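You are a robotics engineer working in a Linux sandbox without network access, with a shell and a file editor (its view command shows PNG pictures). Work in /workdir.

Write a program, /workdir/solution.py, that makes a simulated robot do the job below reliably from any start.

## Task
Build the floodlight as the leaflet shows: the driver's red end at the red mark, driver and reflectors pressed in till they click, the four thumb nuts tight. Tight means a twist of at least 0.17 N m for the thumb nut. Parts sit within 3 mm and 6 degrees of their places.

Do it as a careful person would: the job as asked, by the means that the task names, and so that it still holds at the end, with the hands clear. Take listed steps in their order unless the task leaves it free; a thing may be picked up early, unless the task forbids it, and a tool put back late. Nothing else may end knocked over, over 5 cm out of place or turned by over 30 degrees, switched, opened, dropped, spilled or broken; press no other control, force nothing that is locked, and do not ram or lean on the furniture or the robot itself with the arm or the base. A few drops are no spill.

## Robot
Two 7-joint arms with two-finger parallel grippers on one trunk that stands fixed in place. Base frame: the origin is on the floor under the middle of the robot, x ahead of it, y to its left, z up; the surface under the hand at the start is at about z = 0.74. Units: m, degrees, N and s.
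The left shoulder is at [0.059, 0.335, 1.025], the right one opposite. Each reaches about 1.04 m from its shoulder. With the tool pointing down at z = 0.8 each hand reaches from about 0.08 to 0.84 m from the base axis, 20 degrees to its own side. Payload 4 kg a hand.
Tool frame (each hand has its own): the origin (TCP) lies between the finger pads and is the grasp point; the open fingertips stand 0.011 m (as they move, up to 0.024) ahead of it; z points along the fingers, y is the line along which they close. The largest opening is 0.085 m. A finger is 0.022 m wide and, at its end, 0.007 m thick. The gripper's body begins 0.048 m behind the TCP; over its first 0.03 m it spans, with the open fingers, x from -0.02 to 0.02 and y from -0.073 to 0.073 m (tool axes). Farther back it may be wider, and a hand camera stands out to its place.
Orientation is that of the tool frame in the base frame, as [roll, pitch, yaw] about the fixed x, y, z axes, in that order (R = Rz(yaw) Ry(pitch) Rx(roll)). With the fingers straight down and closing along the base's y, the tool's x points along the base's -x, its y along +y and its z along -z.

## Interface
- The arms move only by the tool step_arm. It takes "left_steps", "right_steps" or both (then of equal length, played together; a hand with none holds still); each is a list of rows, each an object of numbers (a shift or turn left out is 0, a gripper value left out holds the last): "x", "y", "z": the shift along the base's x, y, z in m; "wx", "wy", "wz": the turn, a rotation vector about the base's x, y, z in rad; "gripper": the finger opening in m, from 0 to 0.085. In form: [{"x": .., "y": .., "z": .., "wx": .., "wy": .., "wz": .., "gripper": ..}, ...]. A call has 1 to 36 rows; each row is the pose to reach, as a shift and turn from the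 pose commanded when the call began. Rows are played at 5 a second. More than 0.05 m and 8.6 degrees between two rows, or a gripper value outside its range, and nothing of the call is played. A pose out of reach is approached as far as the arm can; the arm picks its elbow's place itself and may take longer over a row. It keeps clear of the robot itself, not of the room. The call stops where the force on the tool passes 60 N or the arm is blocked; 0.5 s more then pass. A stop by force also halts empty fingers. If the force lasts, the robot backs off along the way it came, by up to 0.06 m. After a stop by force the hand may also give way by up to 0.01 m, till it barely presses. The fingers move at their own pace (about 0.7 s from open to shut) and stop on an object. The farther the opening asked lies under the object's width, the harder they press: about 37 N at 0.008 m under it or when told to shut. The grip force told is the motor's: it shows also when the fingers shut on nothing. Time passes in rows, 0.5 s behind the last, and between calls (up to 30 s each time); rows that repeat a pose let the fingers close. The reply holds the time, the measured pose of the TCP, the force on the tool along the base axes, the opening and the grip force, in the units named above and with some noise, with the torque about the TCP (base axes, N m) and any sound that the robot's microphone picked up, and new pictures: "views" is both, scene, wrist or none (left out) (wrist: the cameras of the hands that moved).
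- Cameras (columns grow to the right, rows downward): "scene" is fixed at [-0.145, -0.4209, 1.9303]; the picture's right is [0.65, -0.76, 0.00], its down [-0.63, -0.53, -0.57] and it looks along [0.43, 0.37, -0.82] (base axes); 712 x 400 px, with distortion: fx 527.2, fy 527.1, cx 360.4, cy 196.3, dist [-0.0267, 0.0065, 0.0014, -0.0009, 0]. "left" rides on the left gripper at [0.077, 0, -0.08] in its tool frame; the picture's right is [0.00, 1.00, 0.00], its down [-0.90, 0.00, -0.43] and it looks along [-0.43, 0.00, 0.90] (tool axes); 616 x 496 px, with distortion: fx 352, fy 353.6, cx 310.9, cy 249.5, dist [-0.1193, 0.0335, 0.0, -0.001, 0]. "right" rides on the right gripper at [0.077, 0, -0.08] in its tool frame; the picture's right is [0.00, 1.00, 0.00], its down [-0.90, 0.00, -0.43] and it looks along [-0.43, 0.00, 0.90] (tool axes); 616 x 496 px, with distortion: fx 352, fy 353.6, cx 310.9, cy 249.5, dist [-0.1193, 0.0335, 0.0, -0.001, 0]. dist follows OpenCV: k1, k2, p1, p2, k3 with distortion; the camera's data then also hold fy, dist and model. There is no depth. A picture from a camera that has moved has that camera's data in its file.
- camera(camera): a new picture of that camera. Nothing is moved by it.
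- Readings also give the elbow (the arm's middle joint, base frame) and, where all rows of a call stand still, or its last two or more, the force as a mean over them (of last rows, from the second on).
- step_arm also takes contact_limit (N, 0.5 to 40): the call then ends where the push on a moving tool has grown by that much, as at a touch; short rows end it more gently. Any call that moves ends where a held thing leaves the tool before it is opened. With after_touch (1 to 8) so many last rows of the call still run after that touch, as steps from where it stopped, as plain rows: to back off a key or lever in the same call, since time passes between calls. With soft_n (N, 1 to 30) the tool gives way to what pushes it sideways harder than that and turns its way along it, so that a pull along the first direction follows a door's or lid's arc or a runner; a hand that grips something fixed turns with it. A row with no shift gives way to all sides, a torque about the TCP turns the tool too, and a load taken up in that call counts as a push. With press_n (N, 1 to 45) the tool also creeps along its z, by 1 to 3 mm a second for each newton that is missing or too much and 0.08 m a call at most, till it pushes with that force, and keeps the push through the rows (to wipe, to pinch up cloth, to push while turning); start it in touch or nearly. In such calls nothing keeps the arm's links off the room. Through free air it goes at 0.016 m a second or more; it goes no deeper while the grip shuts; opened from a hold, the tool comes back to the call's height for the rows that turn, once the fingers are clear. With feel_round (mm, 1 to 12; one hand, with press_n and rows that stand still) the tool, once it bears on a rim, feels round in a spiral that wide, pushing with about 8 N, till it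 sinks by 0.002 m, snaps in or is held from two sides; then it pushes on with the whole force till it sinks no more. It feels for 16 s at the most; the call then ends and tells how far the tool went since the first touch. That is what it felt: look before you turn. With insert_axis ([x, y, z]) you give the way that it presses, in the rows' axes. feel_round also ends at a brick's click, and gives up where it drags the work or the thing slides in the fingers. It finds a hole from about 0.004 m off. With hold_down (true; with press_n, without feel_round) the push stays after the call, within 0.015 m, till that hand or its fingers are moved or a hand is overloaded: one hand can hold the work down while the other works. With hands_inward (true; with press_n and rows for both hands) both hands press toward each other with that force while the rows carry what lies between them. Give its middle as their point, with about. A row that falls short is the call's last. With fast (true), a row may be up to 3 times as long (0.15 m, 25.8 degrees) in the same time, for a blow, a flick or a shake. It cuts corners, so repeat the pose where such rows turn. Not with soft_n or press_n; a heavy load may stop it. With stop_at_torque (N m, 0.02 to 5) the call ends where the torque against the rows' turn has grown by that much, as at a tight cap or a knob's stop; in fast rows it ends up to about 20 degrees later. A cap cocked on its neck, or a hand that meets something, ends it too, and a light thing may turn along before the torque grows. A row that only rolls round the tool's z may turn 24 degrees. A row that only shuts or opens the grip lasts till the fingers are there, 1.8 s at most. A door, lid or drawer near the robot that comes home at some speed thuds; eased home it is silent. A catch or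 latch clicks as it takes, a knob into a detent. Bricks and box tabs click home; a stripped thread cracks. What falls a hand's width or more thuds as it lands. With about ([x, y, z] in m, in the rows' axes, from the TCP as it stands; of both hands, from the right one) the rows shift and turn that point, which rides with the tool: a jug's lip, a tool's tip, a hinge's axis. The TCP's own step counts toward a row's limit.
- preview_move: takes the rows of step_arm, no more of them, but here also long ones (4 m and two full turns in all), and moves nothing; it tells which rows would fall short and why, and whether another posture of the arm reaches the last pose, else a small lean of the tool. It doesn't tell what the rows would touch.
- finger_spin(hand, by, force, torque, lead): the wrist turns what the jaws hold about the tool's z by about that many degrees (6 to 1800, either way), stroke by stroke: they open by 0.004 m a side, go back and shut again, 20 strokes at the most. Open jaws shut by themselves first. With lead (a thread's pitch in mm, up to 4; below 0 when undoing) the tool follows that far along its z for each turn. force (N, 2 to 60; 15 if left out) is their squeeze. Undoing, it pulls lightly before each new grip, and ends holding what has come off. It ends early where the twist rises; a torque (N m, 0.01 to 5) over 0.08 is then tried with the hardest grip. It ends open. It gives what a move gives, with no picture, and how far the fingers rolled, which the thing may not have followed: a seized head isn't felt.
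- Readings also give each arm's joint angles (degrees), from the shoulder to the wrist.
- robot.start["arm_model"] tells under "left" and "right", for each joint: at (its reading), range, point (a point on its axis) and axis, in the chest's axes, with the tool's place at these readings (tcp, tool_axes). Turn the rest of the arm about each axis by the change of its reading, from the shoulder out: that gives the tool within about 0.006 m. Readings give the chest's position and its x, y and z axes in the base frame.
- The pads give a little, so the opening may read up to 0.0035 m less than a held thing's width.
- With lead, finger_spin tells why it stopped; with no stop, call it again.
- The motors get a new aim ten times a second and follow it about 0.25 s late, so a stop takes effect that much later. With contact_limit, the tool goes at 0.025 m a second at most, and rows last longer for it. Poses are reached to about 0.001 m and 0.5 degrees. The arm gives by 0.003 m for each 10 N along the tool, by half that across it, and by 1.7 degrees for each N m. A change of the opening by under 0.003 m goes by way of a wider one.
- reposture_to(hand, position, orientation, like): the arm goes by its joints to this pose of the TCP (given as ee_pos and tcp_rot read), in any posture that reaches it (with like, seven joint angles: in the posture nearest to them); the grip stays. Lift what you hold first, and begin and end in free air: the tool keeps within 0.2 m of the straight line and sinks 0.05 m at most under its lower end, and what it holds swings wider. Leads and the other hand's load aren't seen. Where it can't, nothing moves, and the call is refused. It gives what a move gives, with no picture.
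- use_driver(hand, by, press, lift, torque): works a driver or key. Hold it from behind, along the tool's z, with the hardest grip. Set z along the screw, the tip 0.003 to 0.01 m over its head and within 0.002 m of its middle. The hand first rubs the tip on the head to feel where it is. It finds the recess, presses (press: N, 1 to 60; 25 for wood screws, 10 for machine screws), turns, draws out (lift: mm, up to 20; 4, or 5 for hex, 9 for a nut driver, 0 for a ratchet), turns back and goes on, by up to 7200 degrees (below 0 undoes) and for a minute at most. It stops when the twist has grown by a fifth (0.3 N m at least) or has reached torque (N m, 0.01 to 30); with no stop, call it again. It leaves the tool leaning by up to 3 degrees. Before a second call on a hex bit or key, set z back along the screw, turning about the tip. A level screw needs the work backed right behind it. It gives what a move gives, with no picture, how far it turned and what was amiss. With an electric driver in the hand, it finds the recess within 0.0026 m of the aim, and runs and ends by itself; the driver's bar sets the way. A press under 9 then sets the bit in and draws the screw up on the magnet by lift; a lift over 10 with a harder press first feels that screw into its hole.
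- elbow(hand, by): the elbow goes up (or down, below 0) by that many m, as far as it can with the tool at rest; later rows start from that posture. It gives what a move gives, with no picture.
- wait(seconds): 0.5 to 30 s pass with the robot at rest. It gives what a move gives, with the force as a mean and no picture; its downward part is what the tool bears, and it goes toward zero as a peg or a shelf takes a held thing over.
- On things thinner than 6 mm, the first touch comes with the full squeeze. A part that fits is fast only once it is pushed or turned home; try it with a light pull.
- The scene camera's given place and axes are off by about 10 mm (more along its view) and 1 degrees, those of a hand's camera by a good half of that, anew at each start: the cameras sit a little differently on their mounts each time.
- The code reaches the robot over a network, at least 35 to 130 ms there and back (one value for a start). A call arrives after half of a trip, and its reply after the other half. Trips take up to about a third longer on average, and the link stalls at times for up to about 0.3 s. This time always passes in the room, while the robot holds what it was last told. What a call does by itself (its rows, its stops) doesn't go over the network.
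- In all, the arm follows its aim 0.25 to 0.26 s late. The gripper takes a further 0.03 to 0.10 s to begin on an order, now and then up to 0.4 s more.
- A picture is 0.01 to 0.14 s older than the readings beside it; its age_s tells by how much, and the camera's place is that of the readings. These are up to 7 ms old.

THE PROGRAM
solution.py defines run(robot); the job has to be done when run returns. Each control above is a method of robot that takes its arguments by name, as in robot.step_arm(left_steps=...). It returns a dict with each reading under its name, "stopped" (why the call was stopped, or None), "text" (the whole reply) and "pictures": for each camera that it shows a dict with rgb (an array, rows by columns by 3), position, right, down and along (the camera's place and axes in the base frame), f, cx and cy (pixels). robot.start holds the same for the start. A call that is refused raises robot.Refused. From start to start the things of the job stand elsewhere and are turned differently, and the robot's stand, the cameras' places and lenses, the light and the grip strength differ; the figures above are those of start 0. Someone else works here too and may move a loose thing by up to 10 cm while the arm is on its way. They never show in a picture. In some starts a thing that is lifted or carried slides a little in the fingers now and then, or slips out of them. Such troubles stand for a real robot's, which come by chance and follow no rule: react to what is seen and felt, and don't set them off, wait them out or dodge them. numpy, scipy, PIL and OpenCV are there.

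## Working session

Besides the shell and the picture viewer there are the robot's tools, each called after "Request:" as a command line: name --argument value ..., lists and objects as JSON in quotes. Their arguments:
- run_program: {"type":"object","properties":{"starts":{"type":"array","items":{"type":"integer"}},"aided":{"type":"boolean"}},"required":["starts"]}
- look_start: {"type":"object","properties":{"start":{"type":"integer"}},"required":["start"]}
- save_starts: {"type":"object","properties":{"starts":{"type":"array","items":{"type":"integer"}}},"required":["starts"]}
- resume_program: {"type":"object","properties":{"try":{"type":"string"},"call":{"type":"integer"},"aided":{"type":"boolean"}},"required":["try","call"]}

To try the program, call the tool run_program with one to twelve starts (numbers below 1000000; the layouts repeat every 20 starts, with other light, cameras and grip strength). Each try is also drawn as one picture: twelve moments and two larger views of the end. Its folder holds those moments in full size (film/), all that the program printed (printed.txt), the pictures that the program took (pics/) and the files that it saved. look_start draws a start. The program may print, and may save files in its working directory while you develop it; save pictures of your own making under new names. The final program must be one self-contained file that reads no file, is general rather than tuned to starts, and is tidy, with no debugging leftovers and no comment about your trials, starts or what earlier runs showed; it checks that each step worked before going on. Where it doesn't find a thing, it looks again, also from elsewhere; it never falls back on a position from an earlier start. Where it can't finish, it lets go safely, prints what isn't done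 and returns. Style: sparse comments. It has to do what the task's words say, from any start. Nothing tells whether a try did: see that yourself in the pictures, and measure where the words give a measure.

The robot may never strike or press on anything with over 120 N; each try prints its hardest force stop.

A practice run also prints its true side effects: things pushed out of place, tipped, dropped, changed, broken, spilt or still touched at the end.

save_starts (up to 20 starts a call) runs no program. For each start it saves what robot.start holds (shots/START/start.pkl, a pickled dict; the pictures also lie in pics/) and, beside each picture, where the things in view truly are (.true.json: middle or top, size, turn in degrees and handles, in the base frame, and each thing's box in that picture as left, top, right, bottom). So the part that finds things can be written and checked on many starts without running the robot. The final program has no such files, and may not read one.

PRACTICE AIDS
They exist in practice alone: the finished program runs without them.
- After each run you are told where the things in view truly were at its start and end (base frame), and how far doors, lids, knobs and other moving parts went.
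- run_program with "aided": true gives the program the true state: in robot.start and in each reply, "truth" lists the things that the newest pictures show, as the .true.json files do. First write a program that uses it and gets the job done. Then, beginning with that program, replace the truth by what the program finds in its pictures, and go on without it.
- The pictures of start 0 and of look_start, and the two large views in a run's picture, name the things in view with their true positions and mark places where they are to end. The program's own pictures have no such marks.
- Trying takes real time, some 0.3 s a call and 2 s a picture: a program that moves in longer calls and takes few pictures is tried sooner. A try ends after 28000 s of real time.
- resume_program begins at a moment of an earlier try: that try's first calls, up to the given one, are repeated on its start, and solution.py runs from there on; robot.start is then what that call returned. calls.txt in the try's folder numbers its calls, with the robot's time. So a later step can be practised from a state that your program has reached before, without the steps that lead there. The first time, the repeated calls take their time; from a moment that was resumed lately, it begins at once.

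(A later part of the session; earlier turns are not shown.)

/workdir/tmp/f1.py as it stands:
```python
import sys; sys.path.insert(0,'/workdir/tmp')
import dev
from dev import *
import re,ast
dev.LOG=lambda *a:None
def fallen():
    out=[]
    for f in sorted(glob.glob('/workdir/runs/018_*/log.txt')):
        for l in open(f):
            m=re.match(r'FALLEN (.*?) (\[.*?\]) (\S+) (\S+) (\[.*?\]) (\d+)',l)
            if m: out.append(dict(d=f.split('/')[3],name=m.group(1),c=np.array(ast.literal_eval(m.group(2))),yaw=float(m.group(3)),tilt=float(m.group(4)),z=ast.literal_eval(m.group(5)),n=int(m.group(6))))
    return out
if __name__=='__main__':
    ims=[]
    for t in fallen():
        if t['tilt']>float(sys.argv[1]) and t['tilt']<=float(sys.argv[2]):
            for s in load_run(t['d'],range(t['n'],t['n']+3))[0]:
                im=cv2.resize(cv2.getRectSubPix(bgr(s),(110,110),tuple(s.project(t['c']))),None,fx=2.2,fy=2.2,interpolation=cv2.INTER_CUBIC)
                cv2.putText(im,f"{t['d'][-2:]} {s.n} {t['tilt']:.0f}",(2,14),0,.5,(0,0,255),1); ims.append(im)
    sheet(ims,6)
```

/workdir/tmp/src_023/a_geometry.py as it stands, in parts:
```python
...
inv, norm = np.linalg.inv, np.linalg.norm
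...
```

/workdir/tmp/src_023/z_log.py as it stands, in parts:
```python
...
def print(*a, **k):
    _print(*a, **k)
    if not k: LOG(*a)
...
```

```bash
cd /workdir; cat tmp/calls.py tmp/v2.py
```

```text
import re,ast,numpy as np
def calls(d):
    out=[]
    for l in open(f'/workdir/runs/{d}/calls_full.txt'):
        m=re.match(r'(\d+) ([\d.]+) (\w+) (\w+) (\{.*?\}) (\[.*?\]) (\[.*?\]) (\[.*?\]) (\[.*?\]) (\S+) (\S+) (\[.*?\]) (.*)',l)
        if not m: continue
        g=m.groups(); e=ast.literal_eval
        try: kw=e(g[4])
        except Exception: kw={}
        out.append(dict(n=int(g[0]),t=float(g[1]),k=g[2],side=g[3],kw=kw,pos=np.array(e(g[5])),rot=np.array(e(g[6])),f=np.array(e(g[7])),m=np.array(e(g[8])),gap=float(g[9]),sq=float(g[10]),j=np.array(e(g[11])),rest=g[12]))
    return out
def show(d,a,b):
    np.set_printoptions(suppress=True,linewidth=200)
    for c in calls(d):
        if a<=c['n']<=b: print(c['n'],c['t'],c['k'][:6],c['side'][0],{k[-5:]:v for k,v in c['kw'].items() if k!='hand'},(c['pos']*1000).round(1),c['rot'],c['f'],c['m'][2],round(c['gap']*1000,1),c['sq'],c['rest'][:50].replace('None []',''))
if __name__=='__main__':
    import sys; show(sys.argv[1],int(sys.argv[2]),int(sys.argv[3]))
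import sys; sys.path.insert(0,'/workdir/tmp')
from dev import *
ims=[]
for a in sys.argv[3:]:
    d,ns=a.split(':')
    for s in load_run(d,[int(x) for x in ns.split(',')])[0]:
        im=cv2.resize(bgr(s),None,fx=float(sys.argv[2]),fy=float(sys.argv[2]),interpolation=cv2.INTER_AREA); cv2.putText(im,f'{d[-2:]}:{s.n}',(3,16),0,.55,(0,0,255),1); ims.append(im)
sheet(ims,int(sys.argv[1]))
```

```bash
cd /workdir; python3 tmp/calls.py 023_start42 236 262; grep -n -A12 "call 235" runs/023_start42/log.txt | grep -v cand | cut -c1-200; python3 tmp/v2.py 3 0.8 023_start42:76,77,78,79
```

```text
236 481.3 step_a l {'steps': 13} [ 318.4  594.2 1059.7] [-179.8    0.   -75.3] [ 0.2  0.7 -0.1] 0.01 85.3 0.1 
237 488.8 step_a r {'steps': 31} [531.8  78.1 845.6] [179.7   0.3  44.8] [-0.3 -0.2 -0.2] -0.02 54.5 0.0 
239 490.8 step_a r {'steps': 7} [488.6  39.9 867.1] [-180.    -0.1   44.8] [-0.1  0.3  0.4] 0.05 54.5 0.0 
241 493.5 step_a r {'steps': 7} [530.3  80.4 842.6] [-180.     0.1   45.2] [0.3 0.5 0. ] -0.02 50.2 0.1 
242 496.8 step_a r {'steps': 14, 'limit': 7} [530.5  80.  785.5] [-179.8   -0.1   44.9] [0.2 0.1 0.3] -0.03 50.2 0.1 
243 498.0 step_a r {'steps': 3} [529.5  80.2 784.6] [-179.8   -0.1   44.9] [-0.2  0.4  0.1] 0.0 50.2 0.0 
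244 499.1 step_a r {'steps': 3} [530.6  80.7 784.7] [-179.8   -0.1   44.9] [ 0.7 -0.2  1.2] -0.03 50.2 0.2 
246 502.0 step_a r {'steps': 11, 'limit': 5} [530.1  81.2 772.8] [179.5   0.1  44.9] [ 0.3 -0.8  1.3] 0.02 50.2 0.1 
247 503.1 step_a r {'steps': 3} [530.2  80.8 774.1] [-179.8   -0.1   45.4] [0.1 0.7 0.4] -0.02 50.2 0.0 
248 504.5 step_a r {'steps': 3} [530.3  80.9 774.3] [-179.8   -0.1   45.4] [-0.4  0.2  1.2] 0.01 40.4 31.5 
249 509.8 step_a r {'steps': 24, 'limit': 7} [529.6  81.1 794. ] [-179.8   -0.1   45.4] [-0.8  0.9 -0.7] -0.01 40.4 31.9 
251 515.9 step_a r {'steps': 27} [366.4 194.8 852.6] [-179.9   -0.3 -170.3] [0.1 0.4 0.1] 0.0 38.2 17.4 
253 517.9 wait r {'conds': 1} [366.5 194.9 852.7] [-179.9   -0.3 -170.3] [-0.4 -0.9  0.4] -0.01 38.2 18.1 
254 524.4 step_a r {'steps': 30, 'limit': 7} [366.7 194.6 876.9] [-179.9   -0.2 -170.3] [ 0.  -0.1 -0.4] 0.0 38.2 18.1 
255 528.4 step_a r {'steps': 14} [323.9  90.2 851.5] [179.8  -0.3 118.5] [-0.1  0.4 -0.1] -0.01 38.2 17.8 
256 531.1 step_a r {'steps': 11, 'limit': 5} [324.5  91.1 805.4] [180.   -0.2 118. ] [0.  1.  0.3] -0.03 38.2 18.1 
257 538.9 step_a r {'steps': 36, 'limit': 4} [324.8  90.5 764.3] [180.   -0.2 117.9] [ 0.8  0.2 -0.4] 0.03 38.2 17.6 
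258 540.3 step_a r {'steps': 4, 'limit': 4} [324.4  90.4 760.3] [180.   -0.3 118. ] [ 0.4  0.1 -0.2] 0.03 38.2 17.8 
259 541.9 wait r {'conds': 1} [324.5  90.4 760.4] [179.9  -0.3 118. ] [ 0.9 -0.1  0. ] 0.0 38.2 17.7 
260 548.4 step_a r {'steps': 30, 'limit': 7} [323.9  90.6 786. ] [179.9  -0.3 118. ] [ 0.1  0.5 -0.2] 0.01 38.2 17.8 
261 551.5 step_a r {'steps': 8} [324.8  91.1 850. ] [179.9  -0.3 118. ] [0.2 0.4 0.2] -0.02 38.2 18.2 
262 554.3 step_a r {'steps': 11, 'limit': 5} [324.4  90.5 807.1] [-179.9   -0.1  118.3] [ 1.1  0.1 -0.1] 0.01 38.2 18.3 
203:reflector right 0.31 call 235
204-  grasp cost 0.31 wind 176 room 0.013
206-  seen 1.0 144 [530.1  81.  739.7] -135.0 tilt 0.2 
207-  grasp cost 0.32 wind 176 room 0.013
208-  before 0.82 [-0.2  0.2  0.3  8.3  8.4 -0. ]
209-  gap 0.0404 31.5 [-0.4  0.2  1.2]
210-     stage 0.39 [-0.1  0.1  0.   0.4  0.4  0. ]
211-     stage 0.91 [-1.2  0.3 -0.  -1.1 -2.3 -0. ]
212-  held 78 0.91 [-1.2  0.3 -0.  -1.1 -2.3 -0. ] 
213-     stage 0.22 [ 0.3  0.4 -0.  -0.3  1.  -0. ]
214-     stage 0.25 [ 0.4  0.5  0.  -0.3  0.7  0. ]
215-     stage 0.37 [  15.7    0.3   -1.9    0.7 -244.5    0.4]
```

View /workdir/tmp/a.png

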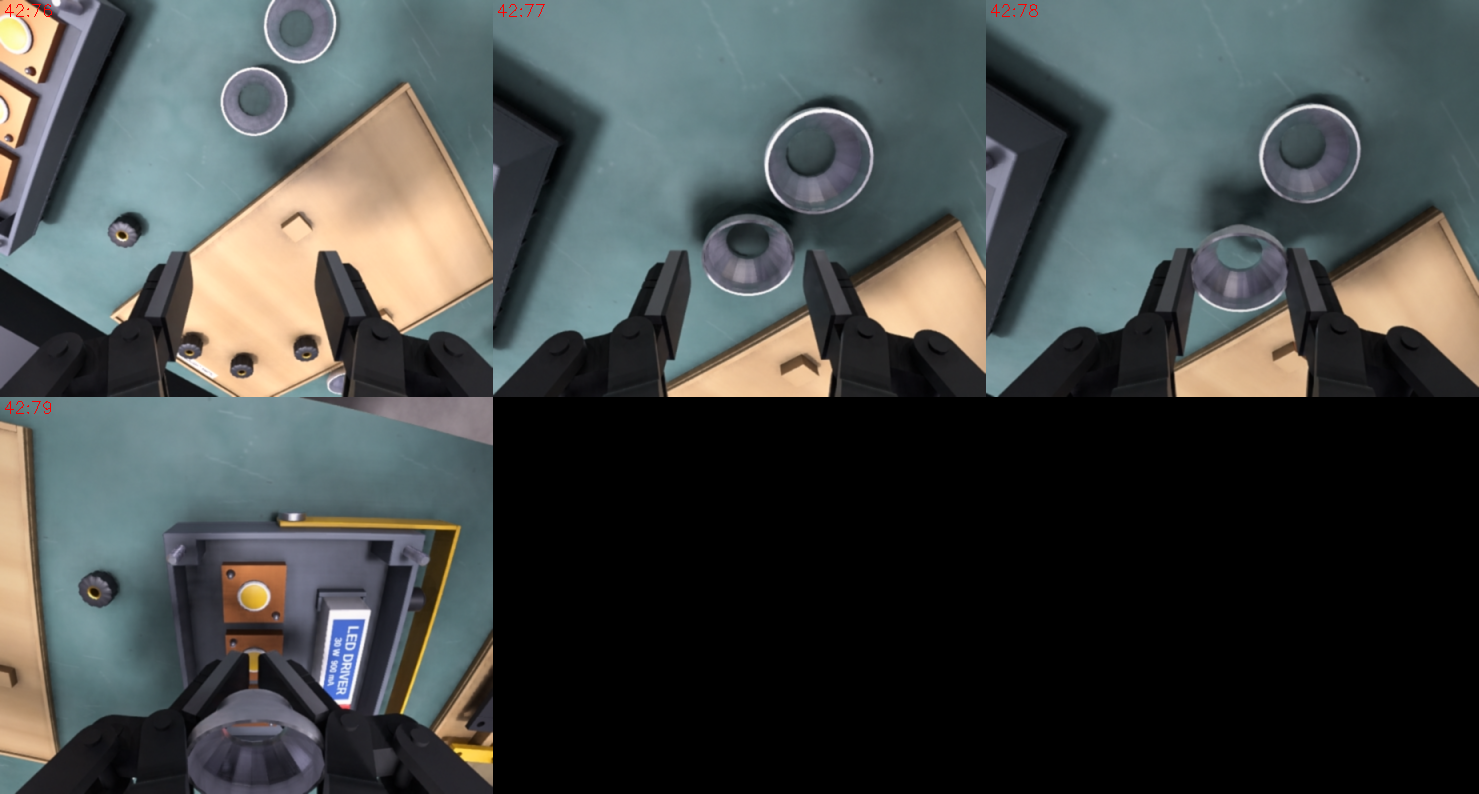

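```bash
cd /workdir; cat > tmp/h2.py <<'E'
from f1 import *
def cupfits(pat):
    for f in sorted(glob.glob(f'/workdir/runs/{pat}/log.txt')):
        d=f.split('/')[3]; cur=None; st=[]; k=0
        for l in open(f):
            m=re.match(r'(driver|LED module|reflector|seal frame|cover|thumb nut) ',l)
            if m: cur=m.group(1); k=0
            m=re.match(r'     stage (\S+) \[(.*?)\]',l)
            if m: st.append((float(m.group(1)),np.array(m.group(2).split(),float)))
            m=re.match(r'  held (\d+) (\S+) \[(.*?)\]',l)
            if m:
                yield d,cur,k,int(m.group(1)),st,np.array(m.group(3).split(),float)
                st=[];k+=1
if __name__=='__main__':
  a=[]
  for d,cur,k,n,st,tw in cupfits('02[123]_*'):
    if cur!='reflector' or (d.endswith('44') and n>90): continue
    a.append((k,st[0][0],len(st)))
    if len(st)>1 and (k>0 or len(st)>2): print(d[1:3],d[-2:],n,'k',k,' | '.join(f"{s:.2f} x{t[0]:5.1f} z{t[2]:5.1f} a{t[4]/17.45:5.1f}" for s,t in st), '*' if abs(tw[4])>25 or norm(tw[:3])>1.5 else '')
  a=np.array(a)
  for k in range(6): print(k,(a[:,0]==k).sum(),np.percentile(a[a[:,0]==k,1],[0,5,25,50,75]))
E
cd tmp; python3 h2.py
```

```text
21 22 63 k 1 0.39 x  0.3 z -0.0 a  0.0 | 0.55 x  1.6 z  0.0 a -0.1 | 0.88 x -1.4 z  5.3 a  0.4 *
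21 22 71 k 0 0.35 x -0.0 z -0.0 a  0.0 | 0.58 x -1.0 z  0.1 a -0.1 | 0.83 x -0.1 z -1.8 a -0.8 *
21 22 80 k 0 0.37 x -0.7 z  0.0 a -0.1 | 0.79 x -1.2 z -0.1 a  0.1 | 0.88 x -0.3 z -1.2 a -0.1 
21 23 87 k 1 0.58 x -0.1 z  0.0 a -0.1 | 0.57 x  0.0 z  0.0 a -0.1 | 0.68 x -1.4 z  2.1 a  0.3 *
21 24 88 k 0 0.36 x  0.4 z -0.0 a -0.1 | 0.39 x  1.1 z  0.0 a -0.1 | 0.76 x  1.8 z  0.0 a -2.5 *
21 24 92 k 4 0.50 x  0.4 z  0.0 a -0.0 | 0.59 x  0.5 z  0.0 a -0.0 | 0.76 x  0.5 z  0.3 a -0.5 
21 30 72 k 1 0.60 x  0.1 z -0.0 a -0.1 | 0.58 x  0.5 z  0.0 a -0.1 | 0.77 x -2.5 z  4.2 a -2.3 *
21 30 75 k 4 0.60 x -0.2 z  0.0 a -0.1 | 0.51 x  0.1 z  0.1 a -0.2 | 0.80 x -0.7 z  1.9 a -5.6 *
21 31 75 k 4 0.48 x  0.7 z  0.0 a  0.1 | 0.75 x  1.1 z  0.1 a -0.0 
21 34 82 k 0 0.41 x -0.1 z -0.0 a  0.1 | 0.48 x -0.5 z -0.1 a  0.2 | 0.90 x -1.2 z -1.1 a -0.5 *
21 39 80 k 0 0.60 x -0.3 z  0.0 a -0.1 | 0.59 x -0.3 z  0.0 a -0.1 | 0.75 x -0.3 z  0.0 a -0.3 
22 32 82 k 0 0.41 x -0.2 z -0.0 a -0.0 | 0.70 x -1.2 z -0.0 a  0.0 | 0.86 x -0.2 z -1.4 a -0.5 *
22 35 87 k 1 0.59 x  0.3 z -0.0 a  0.0 | 0.53 x  0.4 z  0.0 a  0.0 | 0.73 x -1.2 z  2.6 a  0.0 *
22 37 79 k 0 0.54 x  0.1 z  0.0 a -0.0 | 0.44 x -0.8 z  0.0 a -0.1 | 0.81 x  0.3 z -1.7 a -1.4 *
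22 37 91 k 3 0.60 x  0.0 z  0.0 a -0.1 | 0.63 x  0.0 z  0.0 a -0.1 | 0.75 x -1.7 z  2.3 a  0.6 *
22 37 92 k 4 0.28 x  0.1 z -0.1 a  0.2 | 0.28 x  0.4 z -0.1 a  0.2 | 0.77 x -3.2 z  2.6 a -3.1 *
22 37 93 k 5 0.58 x -0.4 z -0.0 a  0.0 | 0.61 x -0.4 z -0.0 a  0.0 | 0.71 x  0.6 z  0.1 a -2.3 *
22 38 62 k 0 0.56 x  0.5 z  0.0 a -0.1 | 0.60 x  0.7 z -0.0 a  0.1 | 0.68 x  0.9 z -0.3 a  0.5 
22 38 72 k 1 0.60 x -0.0 z -0.0 a -0.1 | 0.64 x  0.0 z -0.0 a -0.1 | 0.69 x -2.0 z  3.5 a  1.2 *
22 41 73 k 1 0.55 x -0.1 z -0.0 a  0.1 | 0.48 x -0.0 z  0.0 a  0.1 | 0.79 x -2.4 z  3.0 a  2.7 *
22 41 81 k 0 0.36 x -0.4 z -0.0 a -0.0 | 0.45 x -0.7 z  0.0 a -0.1 | 0.79 x -2.6 z  2.3 a -0.6 *
22 47 62 k 0 0.53 x -0.5 z  0.0 a -0.0 | 0.56 x -0.6 z  0.0 a  0.1 | 0.72 x -0.2 z -0.6 a -2.8 *
22 47 66 k 4 0.55 x -0.4 z  0.0 a  0.0 | 0.55 x -0.4 z  0.0 a  0.1 | 0.66 x  5.0 z -2.9 a  0.3 *
22 47 71 k 0 0.40 x  0.1 z  0.0 a -0.0 | 0.39 x -0.2 z  0.0 a  0.0 | 0.76 x -3.6 z  3.9 a  0.6 *
22 47 75 k 4 0.30 x  0.1 z -0.0 a  0.1 | 0.31 x -0.1 z -0.0 a  0.0 | 0.80 x -2.2 z  0.4 a  8.6 *
22 47 76 k 5 0.28 x  0.2 z  0.0 a -0.1 | 0.38 x  1.0 z -0.0 a -0.0 | 0.78 x  2.9 z -0.9 a -7.0 *
22 47 81 k 0 0.60 x  0.6 z -0.0 a  0.0 | 0.55 x  0.6 z -0.0 a  0.0 | 0.78 x -0.7 z -0.6 a -0.8 
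22 47 85 k 4 0.53 x -0.1 z -0.0 a  0.1 | 0.53 x -0.1 z -0.0 a  0.1 | 0.72 x  1.0 z  0.9 a  1.7 *
22 48 87 k 0 0.42 x -0.2 z  0.0 a -0.0 | 0.70 x -1.2 z -0.0 a -0.1 | 0.90 x -0.3 z -1.2 a -0.8 
22 48 99 k 3 0.53 x  0.2 z  0.0 a -0.1 | 0.57 x  0.3 z  0.0 a -0.1 | 0.80 x  3.1 z-11.5 a  7.0 *
22 48 101 k 5 0.39 x -0.3 z -0.0 a -0.0 | 0.45 x -0.5 z -0.0 a -0.0 | 0.79 x -3.4 z  8.5 a -6.4 *
23 42 79 k 1 0.22 x  0.3 z -0.0 a  0.1 | 0.25 x  0.4 z  0.0 a  0.0 | 0.37 x 15.7 z -1.9 a-14.0 *
23 44 67 k 4 0.48 x  0.8 z -0.0 a  0.0 | 0.72 x  1.2 z  0.0 a -0.1 
23 44 83 k 2 0.55 x  0.1 z  0.0 a -0.1 | 0.54 x  0.1 z  0.0 a -0.2 | 0.84 x  2.3 z -1.2 a -3.9 *
23 44 85 k 4 0.60 x  0.5 z  0.0 a -0.0 | 0.64 x  0.7 z  0.0 a -0.1 | 0.79 x -1.5 z  3.2 a -7.1 *
23 45 81 k 0 0.35 x  0.3 z  0.0 a -0.0 | 0.74 x  0.4 z -0.0 a -0.1 | 0.80 x -0.8 z  2.5 a -0.4 *
23 49 78 k 0 0.39 x -0.7 z  0.0 a -0.0 | 0.75 x -1.0 z -0.0 a -0.0 | 0.85 x  0.1 z -1.5 a -1.0 *
23 49 87 k 0 0.51 x -0.1 z  0.0 a -0.1 | 0.41 x  0.3 z -0.0 a  0.0 | 0.67 x  6.0 z -5.5 a -4.8 *
23 49 88 k 1 0.58 x  0.2 z  0.0 a  0.0 | 0.61 x  0.3 z  0.0 a  0.0 | 0.69 x -1.0 z  2.2 a  1.1 *
23 50 94 k 0 0.44 x -0.3 z  0.0 a  0.0 | 0.59 x -1.2 z -0.0 a -0.1 | 0.91 x  0.1 z -1.7 a -1.0 *
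23 51 66 k 3 0.53 x  0.1 z  0.0 a  0.0 | 0.52 x  0.1 z  0.0 a -0.0 | 0.73 x -2.5 z  3.0 a  1.8 *
23 51 73 k 0 0.43 x -0.3 z -0.0 a  0.0 | 0.67 x -1.1 z -0.0 a -0.0 | 0.92 x -0.0 z -1.3 a -0.9 *
23 51 85 k 3 0.55 x  0.2 z -0.0 a  0.0 | 0.61 x  0.2 z -0.0 a  0.0 | 0.71 x  1.5 z -1.3 a -0.5 *
23 51 86 k 4 0.52 x -0.2 z  0.1 a -0.1 | 0.49 x -0.3 z  0.1 a -0.1 | 0.78 x -1.6 z  2.0 a  0.3 *
23 54 71 k 0 0.39 x -0.5 z  0.0 a -0.1 | 0.79 x -1.3 z -0.0 a -0.0 | 0.90 x -2.3 z  1.6 a  0.1 *
0 92 [0.29 0.36 0.46 0.62 0.8 ]
1 87 [0.22 0.58 0.73 0.8  0.85]
2 86 [0.55 0.64 0.75 0.8  0.84]
3 86 [0.53 0.64 0.72 0.79 0.84]
4 86 [0.28 0.51 0.67 0.78 0.83]
5 4 [0.28 0.3  0.36 0.48 0.63]
```

```bash
cd /workdir/tmp; cat > h3.py <<'E'
from h2 import *
for name in sys.argv[1:]:
  print(name); c=0
  for d,cur,k,n,st,tw in cupfits('02[123]_*'):
    if cur!=name: continue
    c+=k==0
    if abs(tw[4])>20 or norm(tw[:3])>1.5: print(d[1:3],d[-2:],n,'k',k,' | '.join(f"{s:.2f} {t[0]:4.1f} {t[1]:4.1f} {t[2]:4.1f} a{t[3]/17.45:4.1f} {t[4]/17.45:4.1f}" for s,t in st))
  print(c)
E
python3 h3.py "thumb nut" "seal frame"; grep -v -E "cand|stage" ../runs/023_start46/log.txt | sed -n '/^seal frame left 0.27 call 316/,/^cover/p' | cut -c1-210
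```

```text
thumb nut
21 25 124 k 0 0.72 -1.1 -1.2 -0.0 a 0.1 -0.0 | 0.88 -1.2 -1.4 -0.0 a 0.0 -0.0
21 26 118 k 0 0.50  1.8 -0.6  0.0 a 0.0 -0.0 | 0.86  2.1 -0.7  0.0 a 0.0 -0.0 | 0.86  3.8 -0.7 -1.2 a 0.1 -2.7
21 26 129 k 0 0.74  1.6 -0.6 -0.0 a 0.0  0.1 | 0.80  1.7 -0.7 -0.0 a 0.0  0.1 | 0.91  3.3 -0.8 -2.0 a 0.1  0.7
21 29 107 k 0 0.10  0.0 -0.0  0.0 a-0.0 -0.0 | 0.90  2.1 -0.1  0.0 a-0.0 -0.0 | 0.91 -1.5 -0.2  3.5 a-0.1  2.6
22 32 142 k 0 0.69 -1.0 -1.1 -0.0 a 0.0  0.0 | 0.83 -1.1 -1.2 -0.0 a 0.0  0.0
22 38 118 k 0 0.83  1.4 -0.7 -0.0 a 0.0  0.0
22 41 141 k 0 0.81 -0.1 -1.5 -0.0 a 0.1  0.0
22 48 147 k 0 0.79  1.3 -1.1  0.0 a 0.0  0.0 | 0.90  1.4 -1.2 -0.0 a 0.0  0.0
22 48 158 k 0 0.22  0.7  0.1  0.0 a-0.0  0.0 | 0.20  1.9 -0.3  0.0 a 0.0 -0.0 | 0.84  4.6 -1.1  2.2 a 0.0 -10.4
23 36 177 k 1 0.13  1.5  0.1  0.0 a-0.0  0.0 | 0.70  2.8 -0.1  0.0 a 0.0 -0.0 | 0.86  0.6 -0.1  2.6 a-0.0 -0.4
23 45 130 k 0 0.79  1.1 -1.1 -0.0 a 0.0  0.0 | 0.83  1.2 -1.3 -0.0 a 0.0  0.0 | 0.87  2.7 -1.3 -1.7 a 0.0 -0.5
23 45 141 k 0 0.74  1.4 -0.8 -0.0 a 0.0  0.1 | 0.86  1.5 -1.0 -0.0 a 0.0  0.0
23 46 174 k 0 0.90  1.3  0.8  0.0 a-0.0  0.0
23 49 157 k 0 0.85  1.7 -0.5  0.0 a 0.0  0.0
23 49 179 k 0 0.50 -0.1 -0.9  0.0 a 0.0 -0.0 | 0.54 -0.0 -1.0  0.0 a 0.0 -0.0 | 0.83  0.6 -1.0  2.4 a 0.1 -10.8
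23 54 107 k 0 0.45 -1.2 -0.1 -0.0 a-0.0 -0.0 | 0.64 -1.6 -0.2 -0.0 a-0.0 -0.0 | 0.76  2.6 -0.1 -3.0 a-0.1 -5.5
97
seal frame
21 30 89 k 0 0.63  0.2 -0.3 -0.5 a 0.5  0.4 | 0.63  0.2 -0.3 -0.5 a 0.6  0.4 | 0.91  3.8 -0.3 -0.8 a 0.3  0.2
22 35 236 k 0 0.61  0.1 -1.0  0.2 a 0.1  0.3 | 0.89  1.0 -1.1  0.2 a 0.2  0.6
22 37 112 k 5 0.60  0.1 -0.1  0.9 a-0.0 -0.8 | 0.77  0.1 -0.2  1.9 a 0.3 -1.8 | 0.87  0.3  0.0 -0.4 a 1.1 -2.9
22 48 106 k 0 0.89 -1.2  0.6 -0.8 a-0.1  1.2
22 48 110 k 4 0.70 -0.5  0.2  0.2 a-0.8  0.4 | 0.84 -0.6  0.0 -0.6 a-1.5  1.3
23 45 90 k 0 0.65 -0.6  1.1 -0.2 a-0.2  0.4 | 0.92 -0.6  1.5 -1.2 a 0.3  0.6
23 46 95 k 5 0.60 -0.2 -0.2 -0.5 a-0.1  0.4 | 0.67  0.2 -0.1 -1.8 a-0.2  2.1 | 0.71  0.6  0.4 -3.8 a 2.8  6.8
23 46 96 k 6 0.68 -0.2 -0.0 -0.1 a-0.1  0.2 | 0.69 -0.1 -0.0 -0.1 a-0.3  0.4 | 0.75 -0.2  0.4  3.2 a 1.0  6.0
23 46 97 k 7 0.75 -0.2  0.0  0.1 a-0.2 -0.3 | 0.72 -0.4  0.0  0.2 a-0.1 -0.6 | 0.86 -0.7 -0.2 -1.0 a-0.7 -2.6
23 46 102 k 12 0.57  0.1 -0.0 -0.2 a-0.0  0.3 | 0.59  0.4 -0.1 -0.6 a-0.4  1.0 | 0.75 -0.2  0.3  4.9 a-0.1  6.7
23 46 139 k 6 0.78 -0.1 -0.1 -0.4 a-0.2  0.5 | 0.78 -0.1 -0.1 -0.6 a-0.4  0.8 | 0.87  0.0 -0.0  1.0 a-0.2  2.4
23 49 132 k 11 0.56 -0.2 -0.2  1.0 a 0.2 -1.0 | 0.72 -0.2 -0.3  2.4 a-0.1 -2.3 | 0.84  0.2  0.0 -1.2 a 1.0 -4.6
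23 51 92 k 1 0.48  0.1 -0.3 -0.5 a-0.2  0.6 | 0.66  0.2 -0.2 -2.5 a 0.2  1.8 | 0.85  0.1  0.1 -5.3 a 1.0  0.6
23 54 90 k 1 0.56 -0.2 -0.1 -0.9 a-0.3  0.4 | 0.71 -0.1  0.0 -3.6 a-0.1  0.7 | 0.86 -0.1  0.0 -4.1 a-0.1  0.2
30
seal frame left 0.27 call 316
  grasp cost 0.27 wind 80 room 0.031
  seen 0.93 510 [428.7 414.6 758.1] 90.0 tilt 0.1 
  grasp cost 0.27 wind 80 room 0.035
  before 0.93 [-0.2 -0.1  0.4 -7.6  0.1 -1.5]
  gap 0.0178 22.4 [0.  0.7 0.3]
  held 90 0.88 [ 0.3  0.4 -0.4  3.1  4.6  1. ] 
  held 91 0.87 [-0.  -0.1  0.6 -7.9  0.4 -0.2] 
  housing 0.87 440 [-0.7  1.2  0.3  0.1 -0.4  2.1]
  held 92 0.89 [ 0.  -0.  -0.  -2.   1.5  0.4] 
  housing 0.81 348 [-0.1 -0.   0.1  0.  -0.1 -0.4]
  held 93 0.87 [-0.   0.1 -0.  -1.   1.2 -0.6] 
  housing 0.8 303 [-0.1 -0.1  0.1  0.  -0.1  0.6]
  held 94 0.88 [ 0.1 -0.   0.6 -6.9  6.2  1.5] 
  housing 0.8 294 [ 0.1  0.2  0.  -0.  -0.1  0.9]
  pressed 0 [-0.2 -1.4 17.5 -6.7 12.2  2.4] [ 1.1 -1.9  5.1] 0
  !! 350 stopped in row 6 (left hand): it sank and bears again, or is held from two sides; the commanded pose is now the measured one ['the left tool went since the first touch: [-0.0005, 0.0018, -0.0174]', 'st
  held 95 0.67 [ 0.2 -0.1 -1.8 -4.1 36.9  6. ] 
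  housing 0.77 266 [ 0.1 -0.2  0.2  0.1 -0.1  0.1]
  pressed 5 [  1.5   0.1  -1.9  -8.8 -54.6  -0.9] [0.7 1.1 0.7] 0
  held 96 0.75 [ -0.2   0.4   3.2  17.4 105.   -4.8] 
  held 97 0.86 [ -0.7  -0.2  -1.  -12.8 -45.7   0.5] 
  housing 0.86 391 [ 0.2  0.1 -0.2 -0.2 -0.3 -0.5]
  held 98 0.88 [ 0.1  0.  -0.1 -2.3  3.9 -0.5] 
  housing 0.83 327 [-0.2  0.1 -0.1 -0.1 -0.1  0.5]
  held 99 0.92 [ 0.  -0.  -0.1 -1.   1.3 -0.6] 
  housing 0.78 288 [ 0.  -0.1  0.   0.  -0.1  0.7]
  held 100 0.88 [-0.2 -0.   0.3 -4.3  8.6 -1.7] 
  housing 0.83 264 [-0.2 -0.3  0.1  0.1 -0.1 -0.9]
  pressed 0 [-0.3 -1.4 16.4 -8.6 19.6  5.2] [-0.3  0.3  3. ] 0
  !! 368 stopped in row 6 (left hand): it sank and bears again, or is held from two sides; the commanded pose is now the measured one ['the left tool went since the first touch: [0.0003, 0.0, -0.0069]', 'stoppe
  held 101 0.63 [ 0.3 -0.1 -0.5 -1.  16.5  1.7] 
  housing 0.85 268 [ 0.3  0.1  0.   0.1 -0.2 -0.6]
  pressed 5 [  0.3  -1.6   8.6 -10.6  34.8   8. ] [0.1 1.  0.8] 0
  held 102 0.75 [ -0.2   0.3   4.9  -1.  117.3  -3.3] 
Looking again: the seal frame has turned in the fingers.
  set down 3 [428.7 414.6 758.1]
  housing 0.8 3301 [ 0.8 -0.1 -0.6  0.4 -0.2  4.5]
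stock [('hou', 437, 209, 740), ('sea', 427, 415, 758), ('cov', 634, 365, 757), ('thu', 461, -41, 746), ('thu', 404, -168, 746), ('thu', 354, 31, 741), ('thu', 327, -141, 740)] 2
seal frame left 0.27 call 407
  grasp cost 0.27 wind 80 room 0.034
  seen 0.89 488 [426.8 415.  758. ] 90.5 tilt 0.2 
  grasp cost 0.27 wind 80 room 0.035
  before 0.92 [ 0.   0.1  0.5 -7.6  0.6 -2.2]
  gap 0.0181 22.8 [0.6 0.3 0.1]
  !! 423 stopped in row 13 (left hand): the held thing left the tool; the commanded pose is now the measured one ['stopped in row 13 (left hand): the held thing left the tool; the commanded pose is now the meas
Looking again: the left hand lost its part.
  housing 0.79 2662 [-0.   0.  -0.2  0.2 -0.5  0.8]
stock [('hou', 437, 209, 740), ('sea', 426, 415, 758), ('cov', 634, 364, 757), ('thu', 404, -168, 746), ('thu', 462, -43, 743), ('thu', 353, 33, 750), ('thu', 327, -141, 740)] 2
seal frame left 0.27 call 453
  grasp cost 0.27 wind 80 room 0.034
  seen 0.88 478 [425.6 414.8 758.2] -89.3 tilt 0.2 
  grasp cost 0.27 wind 80 room 0.035
  before 0.9 [-0.1 -0.1  0.3 -8.   1.6 -1.4]
  gap 0.018 23.7 [-0.8  0.5  0.3]
  held 133 0.82 [-0.   0.7  0.2 -9.6  5.4 -1.6] 
  held 134 0.83 [ 0.   0.3  0.3  2.4 -3.8  1. ] 
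  housing 0.89 447 [ 0.1  0.2  0.3  0.1 -0.2 -0.8]
  held 135 0.83 [ 0.   0.   0.1 -0.3 -0.4  0.3] 
  housing 0.82 350 [-0.1 -0.1  0.  -0.1 -0.1 -1. ]
  held 136 0.84 [ 0.   0.  -0.   1.2 -0.3  0.1] 
  housing 0.81 304 [-0.   0.3  0.1  0.  -0.   1. ]
  held 137 0.86 [ 0.1  0.   0.2 -3.3  2.1  1.3] 
  housing 0.8 299 [-0.  -0.2  0.  -0.1 -0.  -0.2]
  pressed 0 [-0.4 -1.7 17.6 -6.1  4.9  4.3] [0.1 1.1 3.2] 0
  !! 489 stopped in row 6 (left hand): it sank and bears again, or is held from two sides; the commanded pose is now the measured one ['the left tool went since the first touch: [-0.0001, 0.0013, -0.017]', 'sto
  held 138 0.64 [ 0.4 -0.  -0.3 -2.6  5.2  7.1] 
  housing 0.84 263 [ 0.1  0.1  0.1  0.1 -0.   0.8]
  pressed 5 [ -0.4   0.1  -1.3  15.8 -39.7 -10.9] [0.1 1.1 0.9] 0
  held 139 0.87 [ 0.  -0.   1.  -3.7 41.2  0.7] 
  held 140 0.82 [-0.1 -0.   0.4 -6.  -0.8 -0.4] 
  housing 0.89 442 [-0.  -0.2 -0.1 -0.2 -0.2 -1.4]
  held 141 0.88 [-0.   0.  -0.1 -0.7  1.9 -0.2] 
  housing 0.82 338 [-0.   0.1  0.1 -0.  -0.1  0.9]
  held 142 0.86 [-0.1  0.   0.4 -6.3  0.3 -2. ] 
  housing 0.79 298 [-0.1  0.1  0.1 -0.  -0.   0.1]
  held 143 0.83 [-0.1  0.   0.1 -3.5  2.2 -2.9] 
  housing 0.85 270 [-0.2 -0.4 -0.2 -0.1 -0.1 -2.3]
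  pressed 0 [ 0.8 -1.1 15.  -3.4  7.1  1.2] [0.4 2.9 1.3] 0
  held 144 0.78 [-0.4 -0.   0.6 -2.5 14.2 -4.8] 
  housing 0.86 262 [ 6.2  1.8  0.2  1.3 -0.1 20. ]
  pressed 5 [ -0.8   0.9   0.4 -10.3   8.6  -0.6] [-0.7 -1.2  5.3] 0
  housing 0.83 415 [ 0.  -0.1  0.1  0.1 -0.1  2.1]
  seated 0.77 212 [ 0.3 -1.   0.5 -8.8  1.2  0.4] 
cover left 0.28 call 518
```

```bash
cd /workdir; python3 tmp/calls.py 023_start46 336 352; echo; python3 tmp/calls.py 023_start46 360 368; echo;  grep -v -E "cand|stage" runs/023_start49/log.txt | sed -n '/^seal frame left 0.32 call 399/,/^cover/p' | cut -c1-160;  python3 tmp/calls.py 023_start49 416 426
```

```text
336 645.9 step_a l {'steps': 3} [440.1 269.5 828.9] [-179.5   -0.9   -2.4] [-0.4 -0.2  0.1] -0.02 17.8 22.7 
337 647.0 step_a l {'steps': 3} [440.1 268.2 829.9] [-179.7   -0.5   -2.4] [-0.3 -0.3 -0.7] -0.02 17.8 23.1 
338 648.2 step_a l {'steps': 3} [439.6 269.2 829.6] [-179.7   -0.5   -2.4] [ 0.3 -0.8 -1.2] -0.03 17.8 22.9 
339 649.4 step_a l {'steps': 3} [440.6 269.7 829.3] [-179.7   -0.5   -2.4] [0.  0.9 0.1] 0.01 17.8 22.1 
340 650.6 step_a l {'steps': 3} [440.  268.3 829.3] [-179.4   -0.9   -2.4] [-0.2 -0.6 -0.2] 0.01 17.8 22.8 
342 652.0 step_a l {'steps': 3} [440.1 268.3 829.9] [-179.6   -0.5   -2.4] [-0.8  0.4 -0.7] 0.03 17.8 22.9 
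343 653.1 step_a l {'steps': 3} [440.  268.3 829.7] [-179.5   -0.5   -1.9] [ 0.2  0.1 -0.2] -0.02 17.8 22.6 
344 654.3 step_a l {'steps': 3} [439.7 269.3 829.6] [-179.9   -0.8   -2.4] [-0.1 -0.2 -0.2] 0.01 17.8 22.7 
345 655.5 step_a l {'steps': 3} [440.2 268.3 829.6] [-179.4   -0.5   -2.4] [ 0.   0.  -0.8] 0.02 17.8 22.8 
346 656.7 step_a l {'steps': 3} [439.7 268.4 829.8] [-179.8   -0.8   -1.9] [-0.7 -0.8 -0.1] 0.0 17.8 22.7 
347 658.7 step_a l {'steps': 28, 'limit': 4} [439.6 268.6 826.4] [-179.6   -0.8   -2.1] [ 0.4 -0.1  1.5] 0.07 17.8 22.6 stopped in row 7 (left hand): the force on the too
348 660.5 step_a l {'steps': 6, 'ess_n': 5} [439.8 268.5 825.7] [-179.6   -0.4   -2.1] [ 1.1 -1.9  5.1] 0.08 17.8 22.8 
350 666.4 step_a l {'steps': 6, 'ess_n': 10, 'round': 3} [439.2 270.5 808. ] [-179.5   -6.3   -2.6] [0.7 1.1 0.7] -0.02 17.8 22.6 stopped in row 6 (left hand): it sank and bears ag
352 668.9 step_a l {'steps': 6, 'ess_n': 1} [439.3 270.4 807.9] [-179.5   -6.4   -2.6] [-0.4  0.9 -0.2] 0.05 17.8 23.3 

360 681.1 step_a l {'steps': 3} [438.3 268.  829.4] [-178.8   -6.9   -2.8] [-0.7 -0.2 -0.6] 0.01 17.8 23.1 
361 682.2 step_a l {'steps': 3} [437.8 269.  829.3] [-179.4   -6.7   -2.2] [-0.3  0.  -0.6] -0.02 17.8 23.1 
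362 683.4 step_a l {'steps': 3} [437.8 268.2 829.6] [-178.9   -6.8   -2.6] [-0.2 -0.9 -0.5] -0.01 17.8 23.0 
364 684.8 step_a l {'steps': 3} [437.7 268.5 829.5] [-178.9   -6.8   -2.6] [ 0.1 -0.3 -1.2] -0.05 17.8 22.7 
365 686.9 step_a l {'steps': 28, 'limit': 4} [437.6 268.7 825.3] [-179.3   -6.5   -1.9] [-0.1 -0.6  0.6] 0.04 17.8 23.4 stopped in row 8 (left hand): the force on the too
366 688.7 step_a l {'steps': 6, 'ess_n': 5} [437.7 268.5 824.7] [-179.3   -6.2   -1.9] [-0.3  0.3  3. ] 0.0 17.8 23.5 
368 691.3 step_a l {'steps': 6, 'ess_n': 10, 'round': 3} [438.1 268.6 816.8] [-179.3   -6.3   -1.9] [0.1 1.  0.8] 0.06 17.8 23.1 stopped in row 6 (left hand): it sank and bears ag

seal frame left 0.32 call 399
  grasp cost 0.32 wind 74 room 0.034
  seen 0.89 490 [438.9 384.4 758.2] -100.8 tilt 0.2 
  grasp cost 0.32 wind 74 room 0.035
  before 0.89 [ 0.1 -0.3  0.2 -9.8  5.4  0.6]
  gap 0.0178 32.7 [-0.7 -0.6  0.1]
  held 121 0.8 [-0.6  0.6 -0.2 -7.3  9.9 -1.8] 
  held 122 0.81 [-0.5  0.1  0.2  2.5 -6.4 -0.1] 
  housing 0.91 471 [ 0.3  1.3  0.6  0.3 -0.2  2.2]
  held 123 0.89 [-0.1  0.   0.1 -0.2 -1.5 -0.7] 
  housing 0.87 382 [-0.3 -0.1  0.3  0.1 -0.2 -0.1]
  held 124 0.87 [-0.   0.  -0.   0.4 -0.  -0.2] 
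  housing 0.87 357 [-0.   0.2  0.3  0.1 -0.2 -0. ]
  held 125 0.89 [-0.  -0.   0.1 -0.4  0.2 -0.3] 
  housing 0.86 347 [ 0.2 -0.2  0.  -0.  -0.2 -0.5]
  pressed 0 [-0.7 -1.6 17.7 -7.2  7.   2.6] [0.5 0.3 3.4] 0
  !! 425 stopped in row 6 (left hand): it sank and bears again, or is held from two sides; the commanded pose is now the measured one ['the left tool went since
  held 126 0.81 [-0.1  0.1  0.1  1.7 19.9 -1.7] 
  housing 0.79 279 [-0.   0.3 -0.1  0.1  0.1  2.2]
  pressed 5 [ 0.  -0.4  9.   3.4 98.9  1.9] [1.  1.7 0. ] 0
  held 127 0.87 [ 0.  -0.1  0.5 -8.1  2.2  0.1] 
  held 128 0.86 [-0.1 -0.   0.2 -0.9 -1.3 -0.4] 
  housing 0.94 471 [-0.  -0.2 -0.1 -0.1 -0.2 -2.9]
  held 129 0.9 [-0.   0.  -0.  -0.3 -0.2 -0.2] 
  housing 0.87 382 [-0.1  0.1  0.1  0.  -0.1 -0. ]
  held 130 0.87 [ 0.   0.  -0.1 -0.2  0.4  0.1] 
  housing 0.88 356 [-0.  -0.   0.1 -0.  -0.1  0.6]
  held 131 0.89 [ 0.   0.  -0.  -0.   2.6  0.2] 
  housing 0.87 343 [ 0.3 -0.1  0.1  0.  -0.1 -0.1]
  pressed 0 [-0.9 -2.2 17.9 -8.2  4.3 -0.1] [-0.3  0.2  4.2] 0
  !! 447 stopped in row 6 (left hand): it sank and bears again, or is held from two sides; the commanded pose is now the measured one ['the left tool went since
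  held 132 0.84 [  0.2   0.   -1.2  17.2 -79.7   2. ] 
  housing 0.76 249 [-0.4 -0.5 -0.   0.1 -0.1 -0.9]
  pressed 5 [-0.5  1.1  1.5 -0.3 24.7 -3.1] [-0.9 -1.7 -0.4] 0
  housing 0.72 367 [ 0.1 -0.1 -0.   0.  -0.   1.2]
  seated 0.78 232 [ 0.3 -0.8  0.1  0.1 -1.2 -5.1] 
cover left 1.42 call 453
416 874.1 step_a l {'steps': 5} [571.7  99.6 836.2] [-179.8   -0.5   -3.8] [ 0.  -0.3 -1.2] 0.02 17.8 33.1 
417 875.3 step_a l {'steps': 3} [570.6  97.9 837.6] [180.   -0.1  -3.8] [-0.1  0.7 -1.2] -0.01 17.8 33.4 
419 877.3 step_a l {'steps': 4} [570.4  98.2 828. ] [-179.5    0.1   -3.8] [-1.   0.1 -0.5] -0.01 17.8 32.6 
420 878.6 step_a l {'steps': 3} [570.6  98.1 828.8] [-179.8   -0.1   -3.8] [-0.1  0.1 -0.9] 0.02 17.8 32.2 
422 881.1 step_a l {'steps': 28, 'limit': 4} [570.6  98.1 824.9] [180.    0.1  -3.7] [0.2 0.4 0.6] 0.03 17.8 33.2 stopped in row 8 (left hand): the force on the too
423 882.9 step_a l {'steps': 6, 'ess_n': 5} [570.4  98.1 824.8] [180.    0.1  -3.7] [0.5 0.3 3.4] 0.06 17.8 32.4 
425 888.3 step_a l {'steps': 6, 'ess_n': 10, 'round': 3} [572.5  98.8 816.2] [-179.5    4.3   -3.5] [1.  1.7 0. ] -0.02 17.8 33.2 stopped in row 6 (left hand): it sank and bears ag
```

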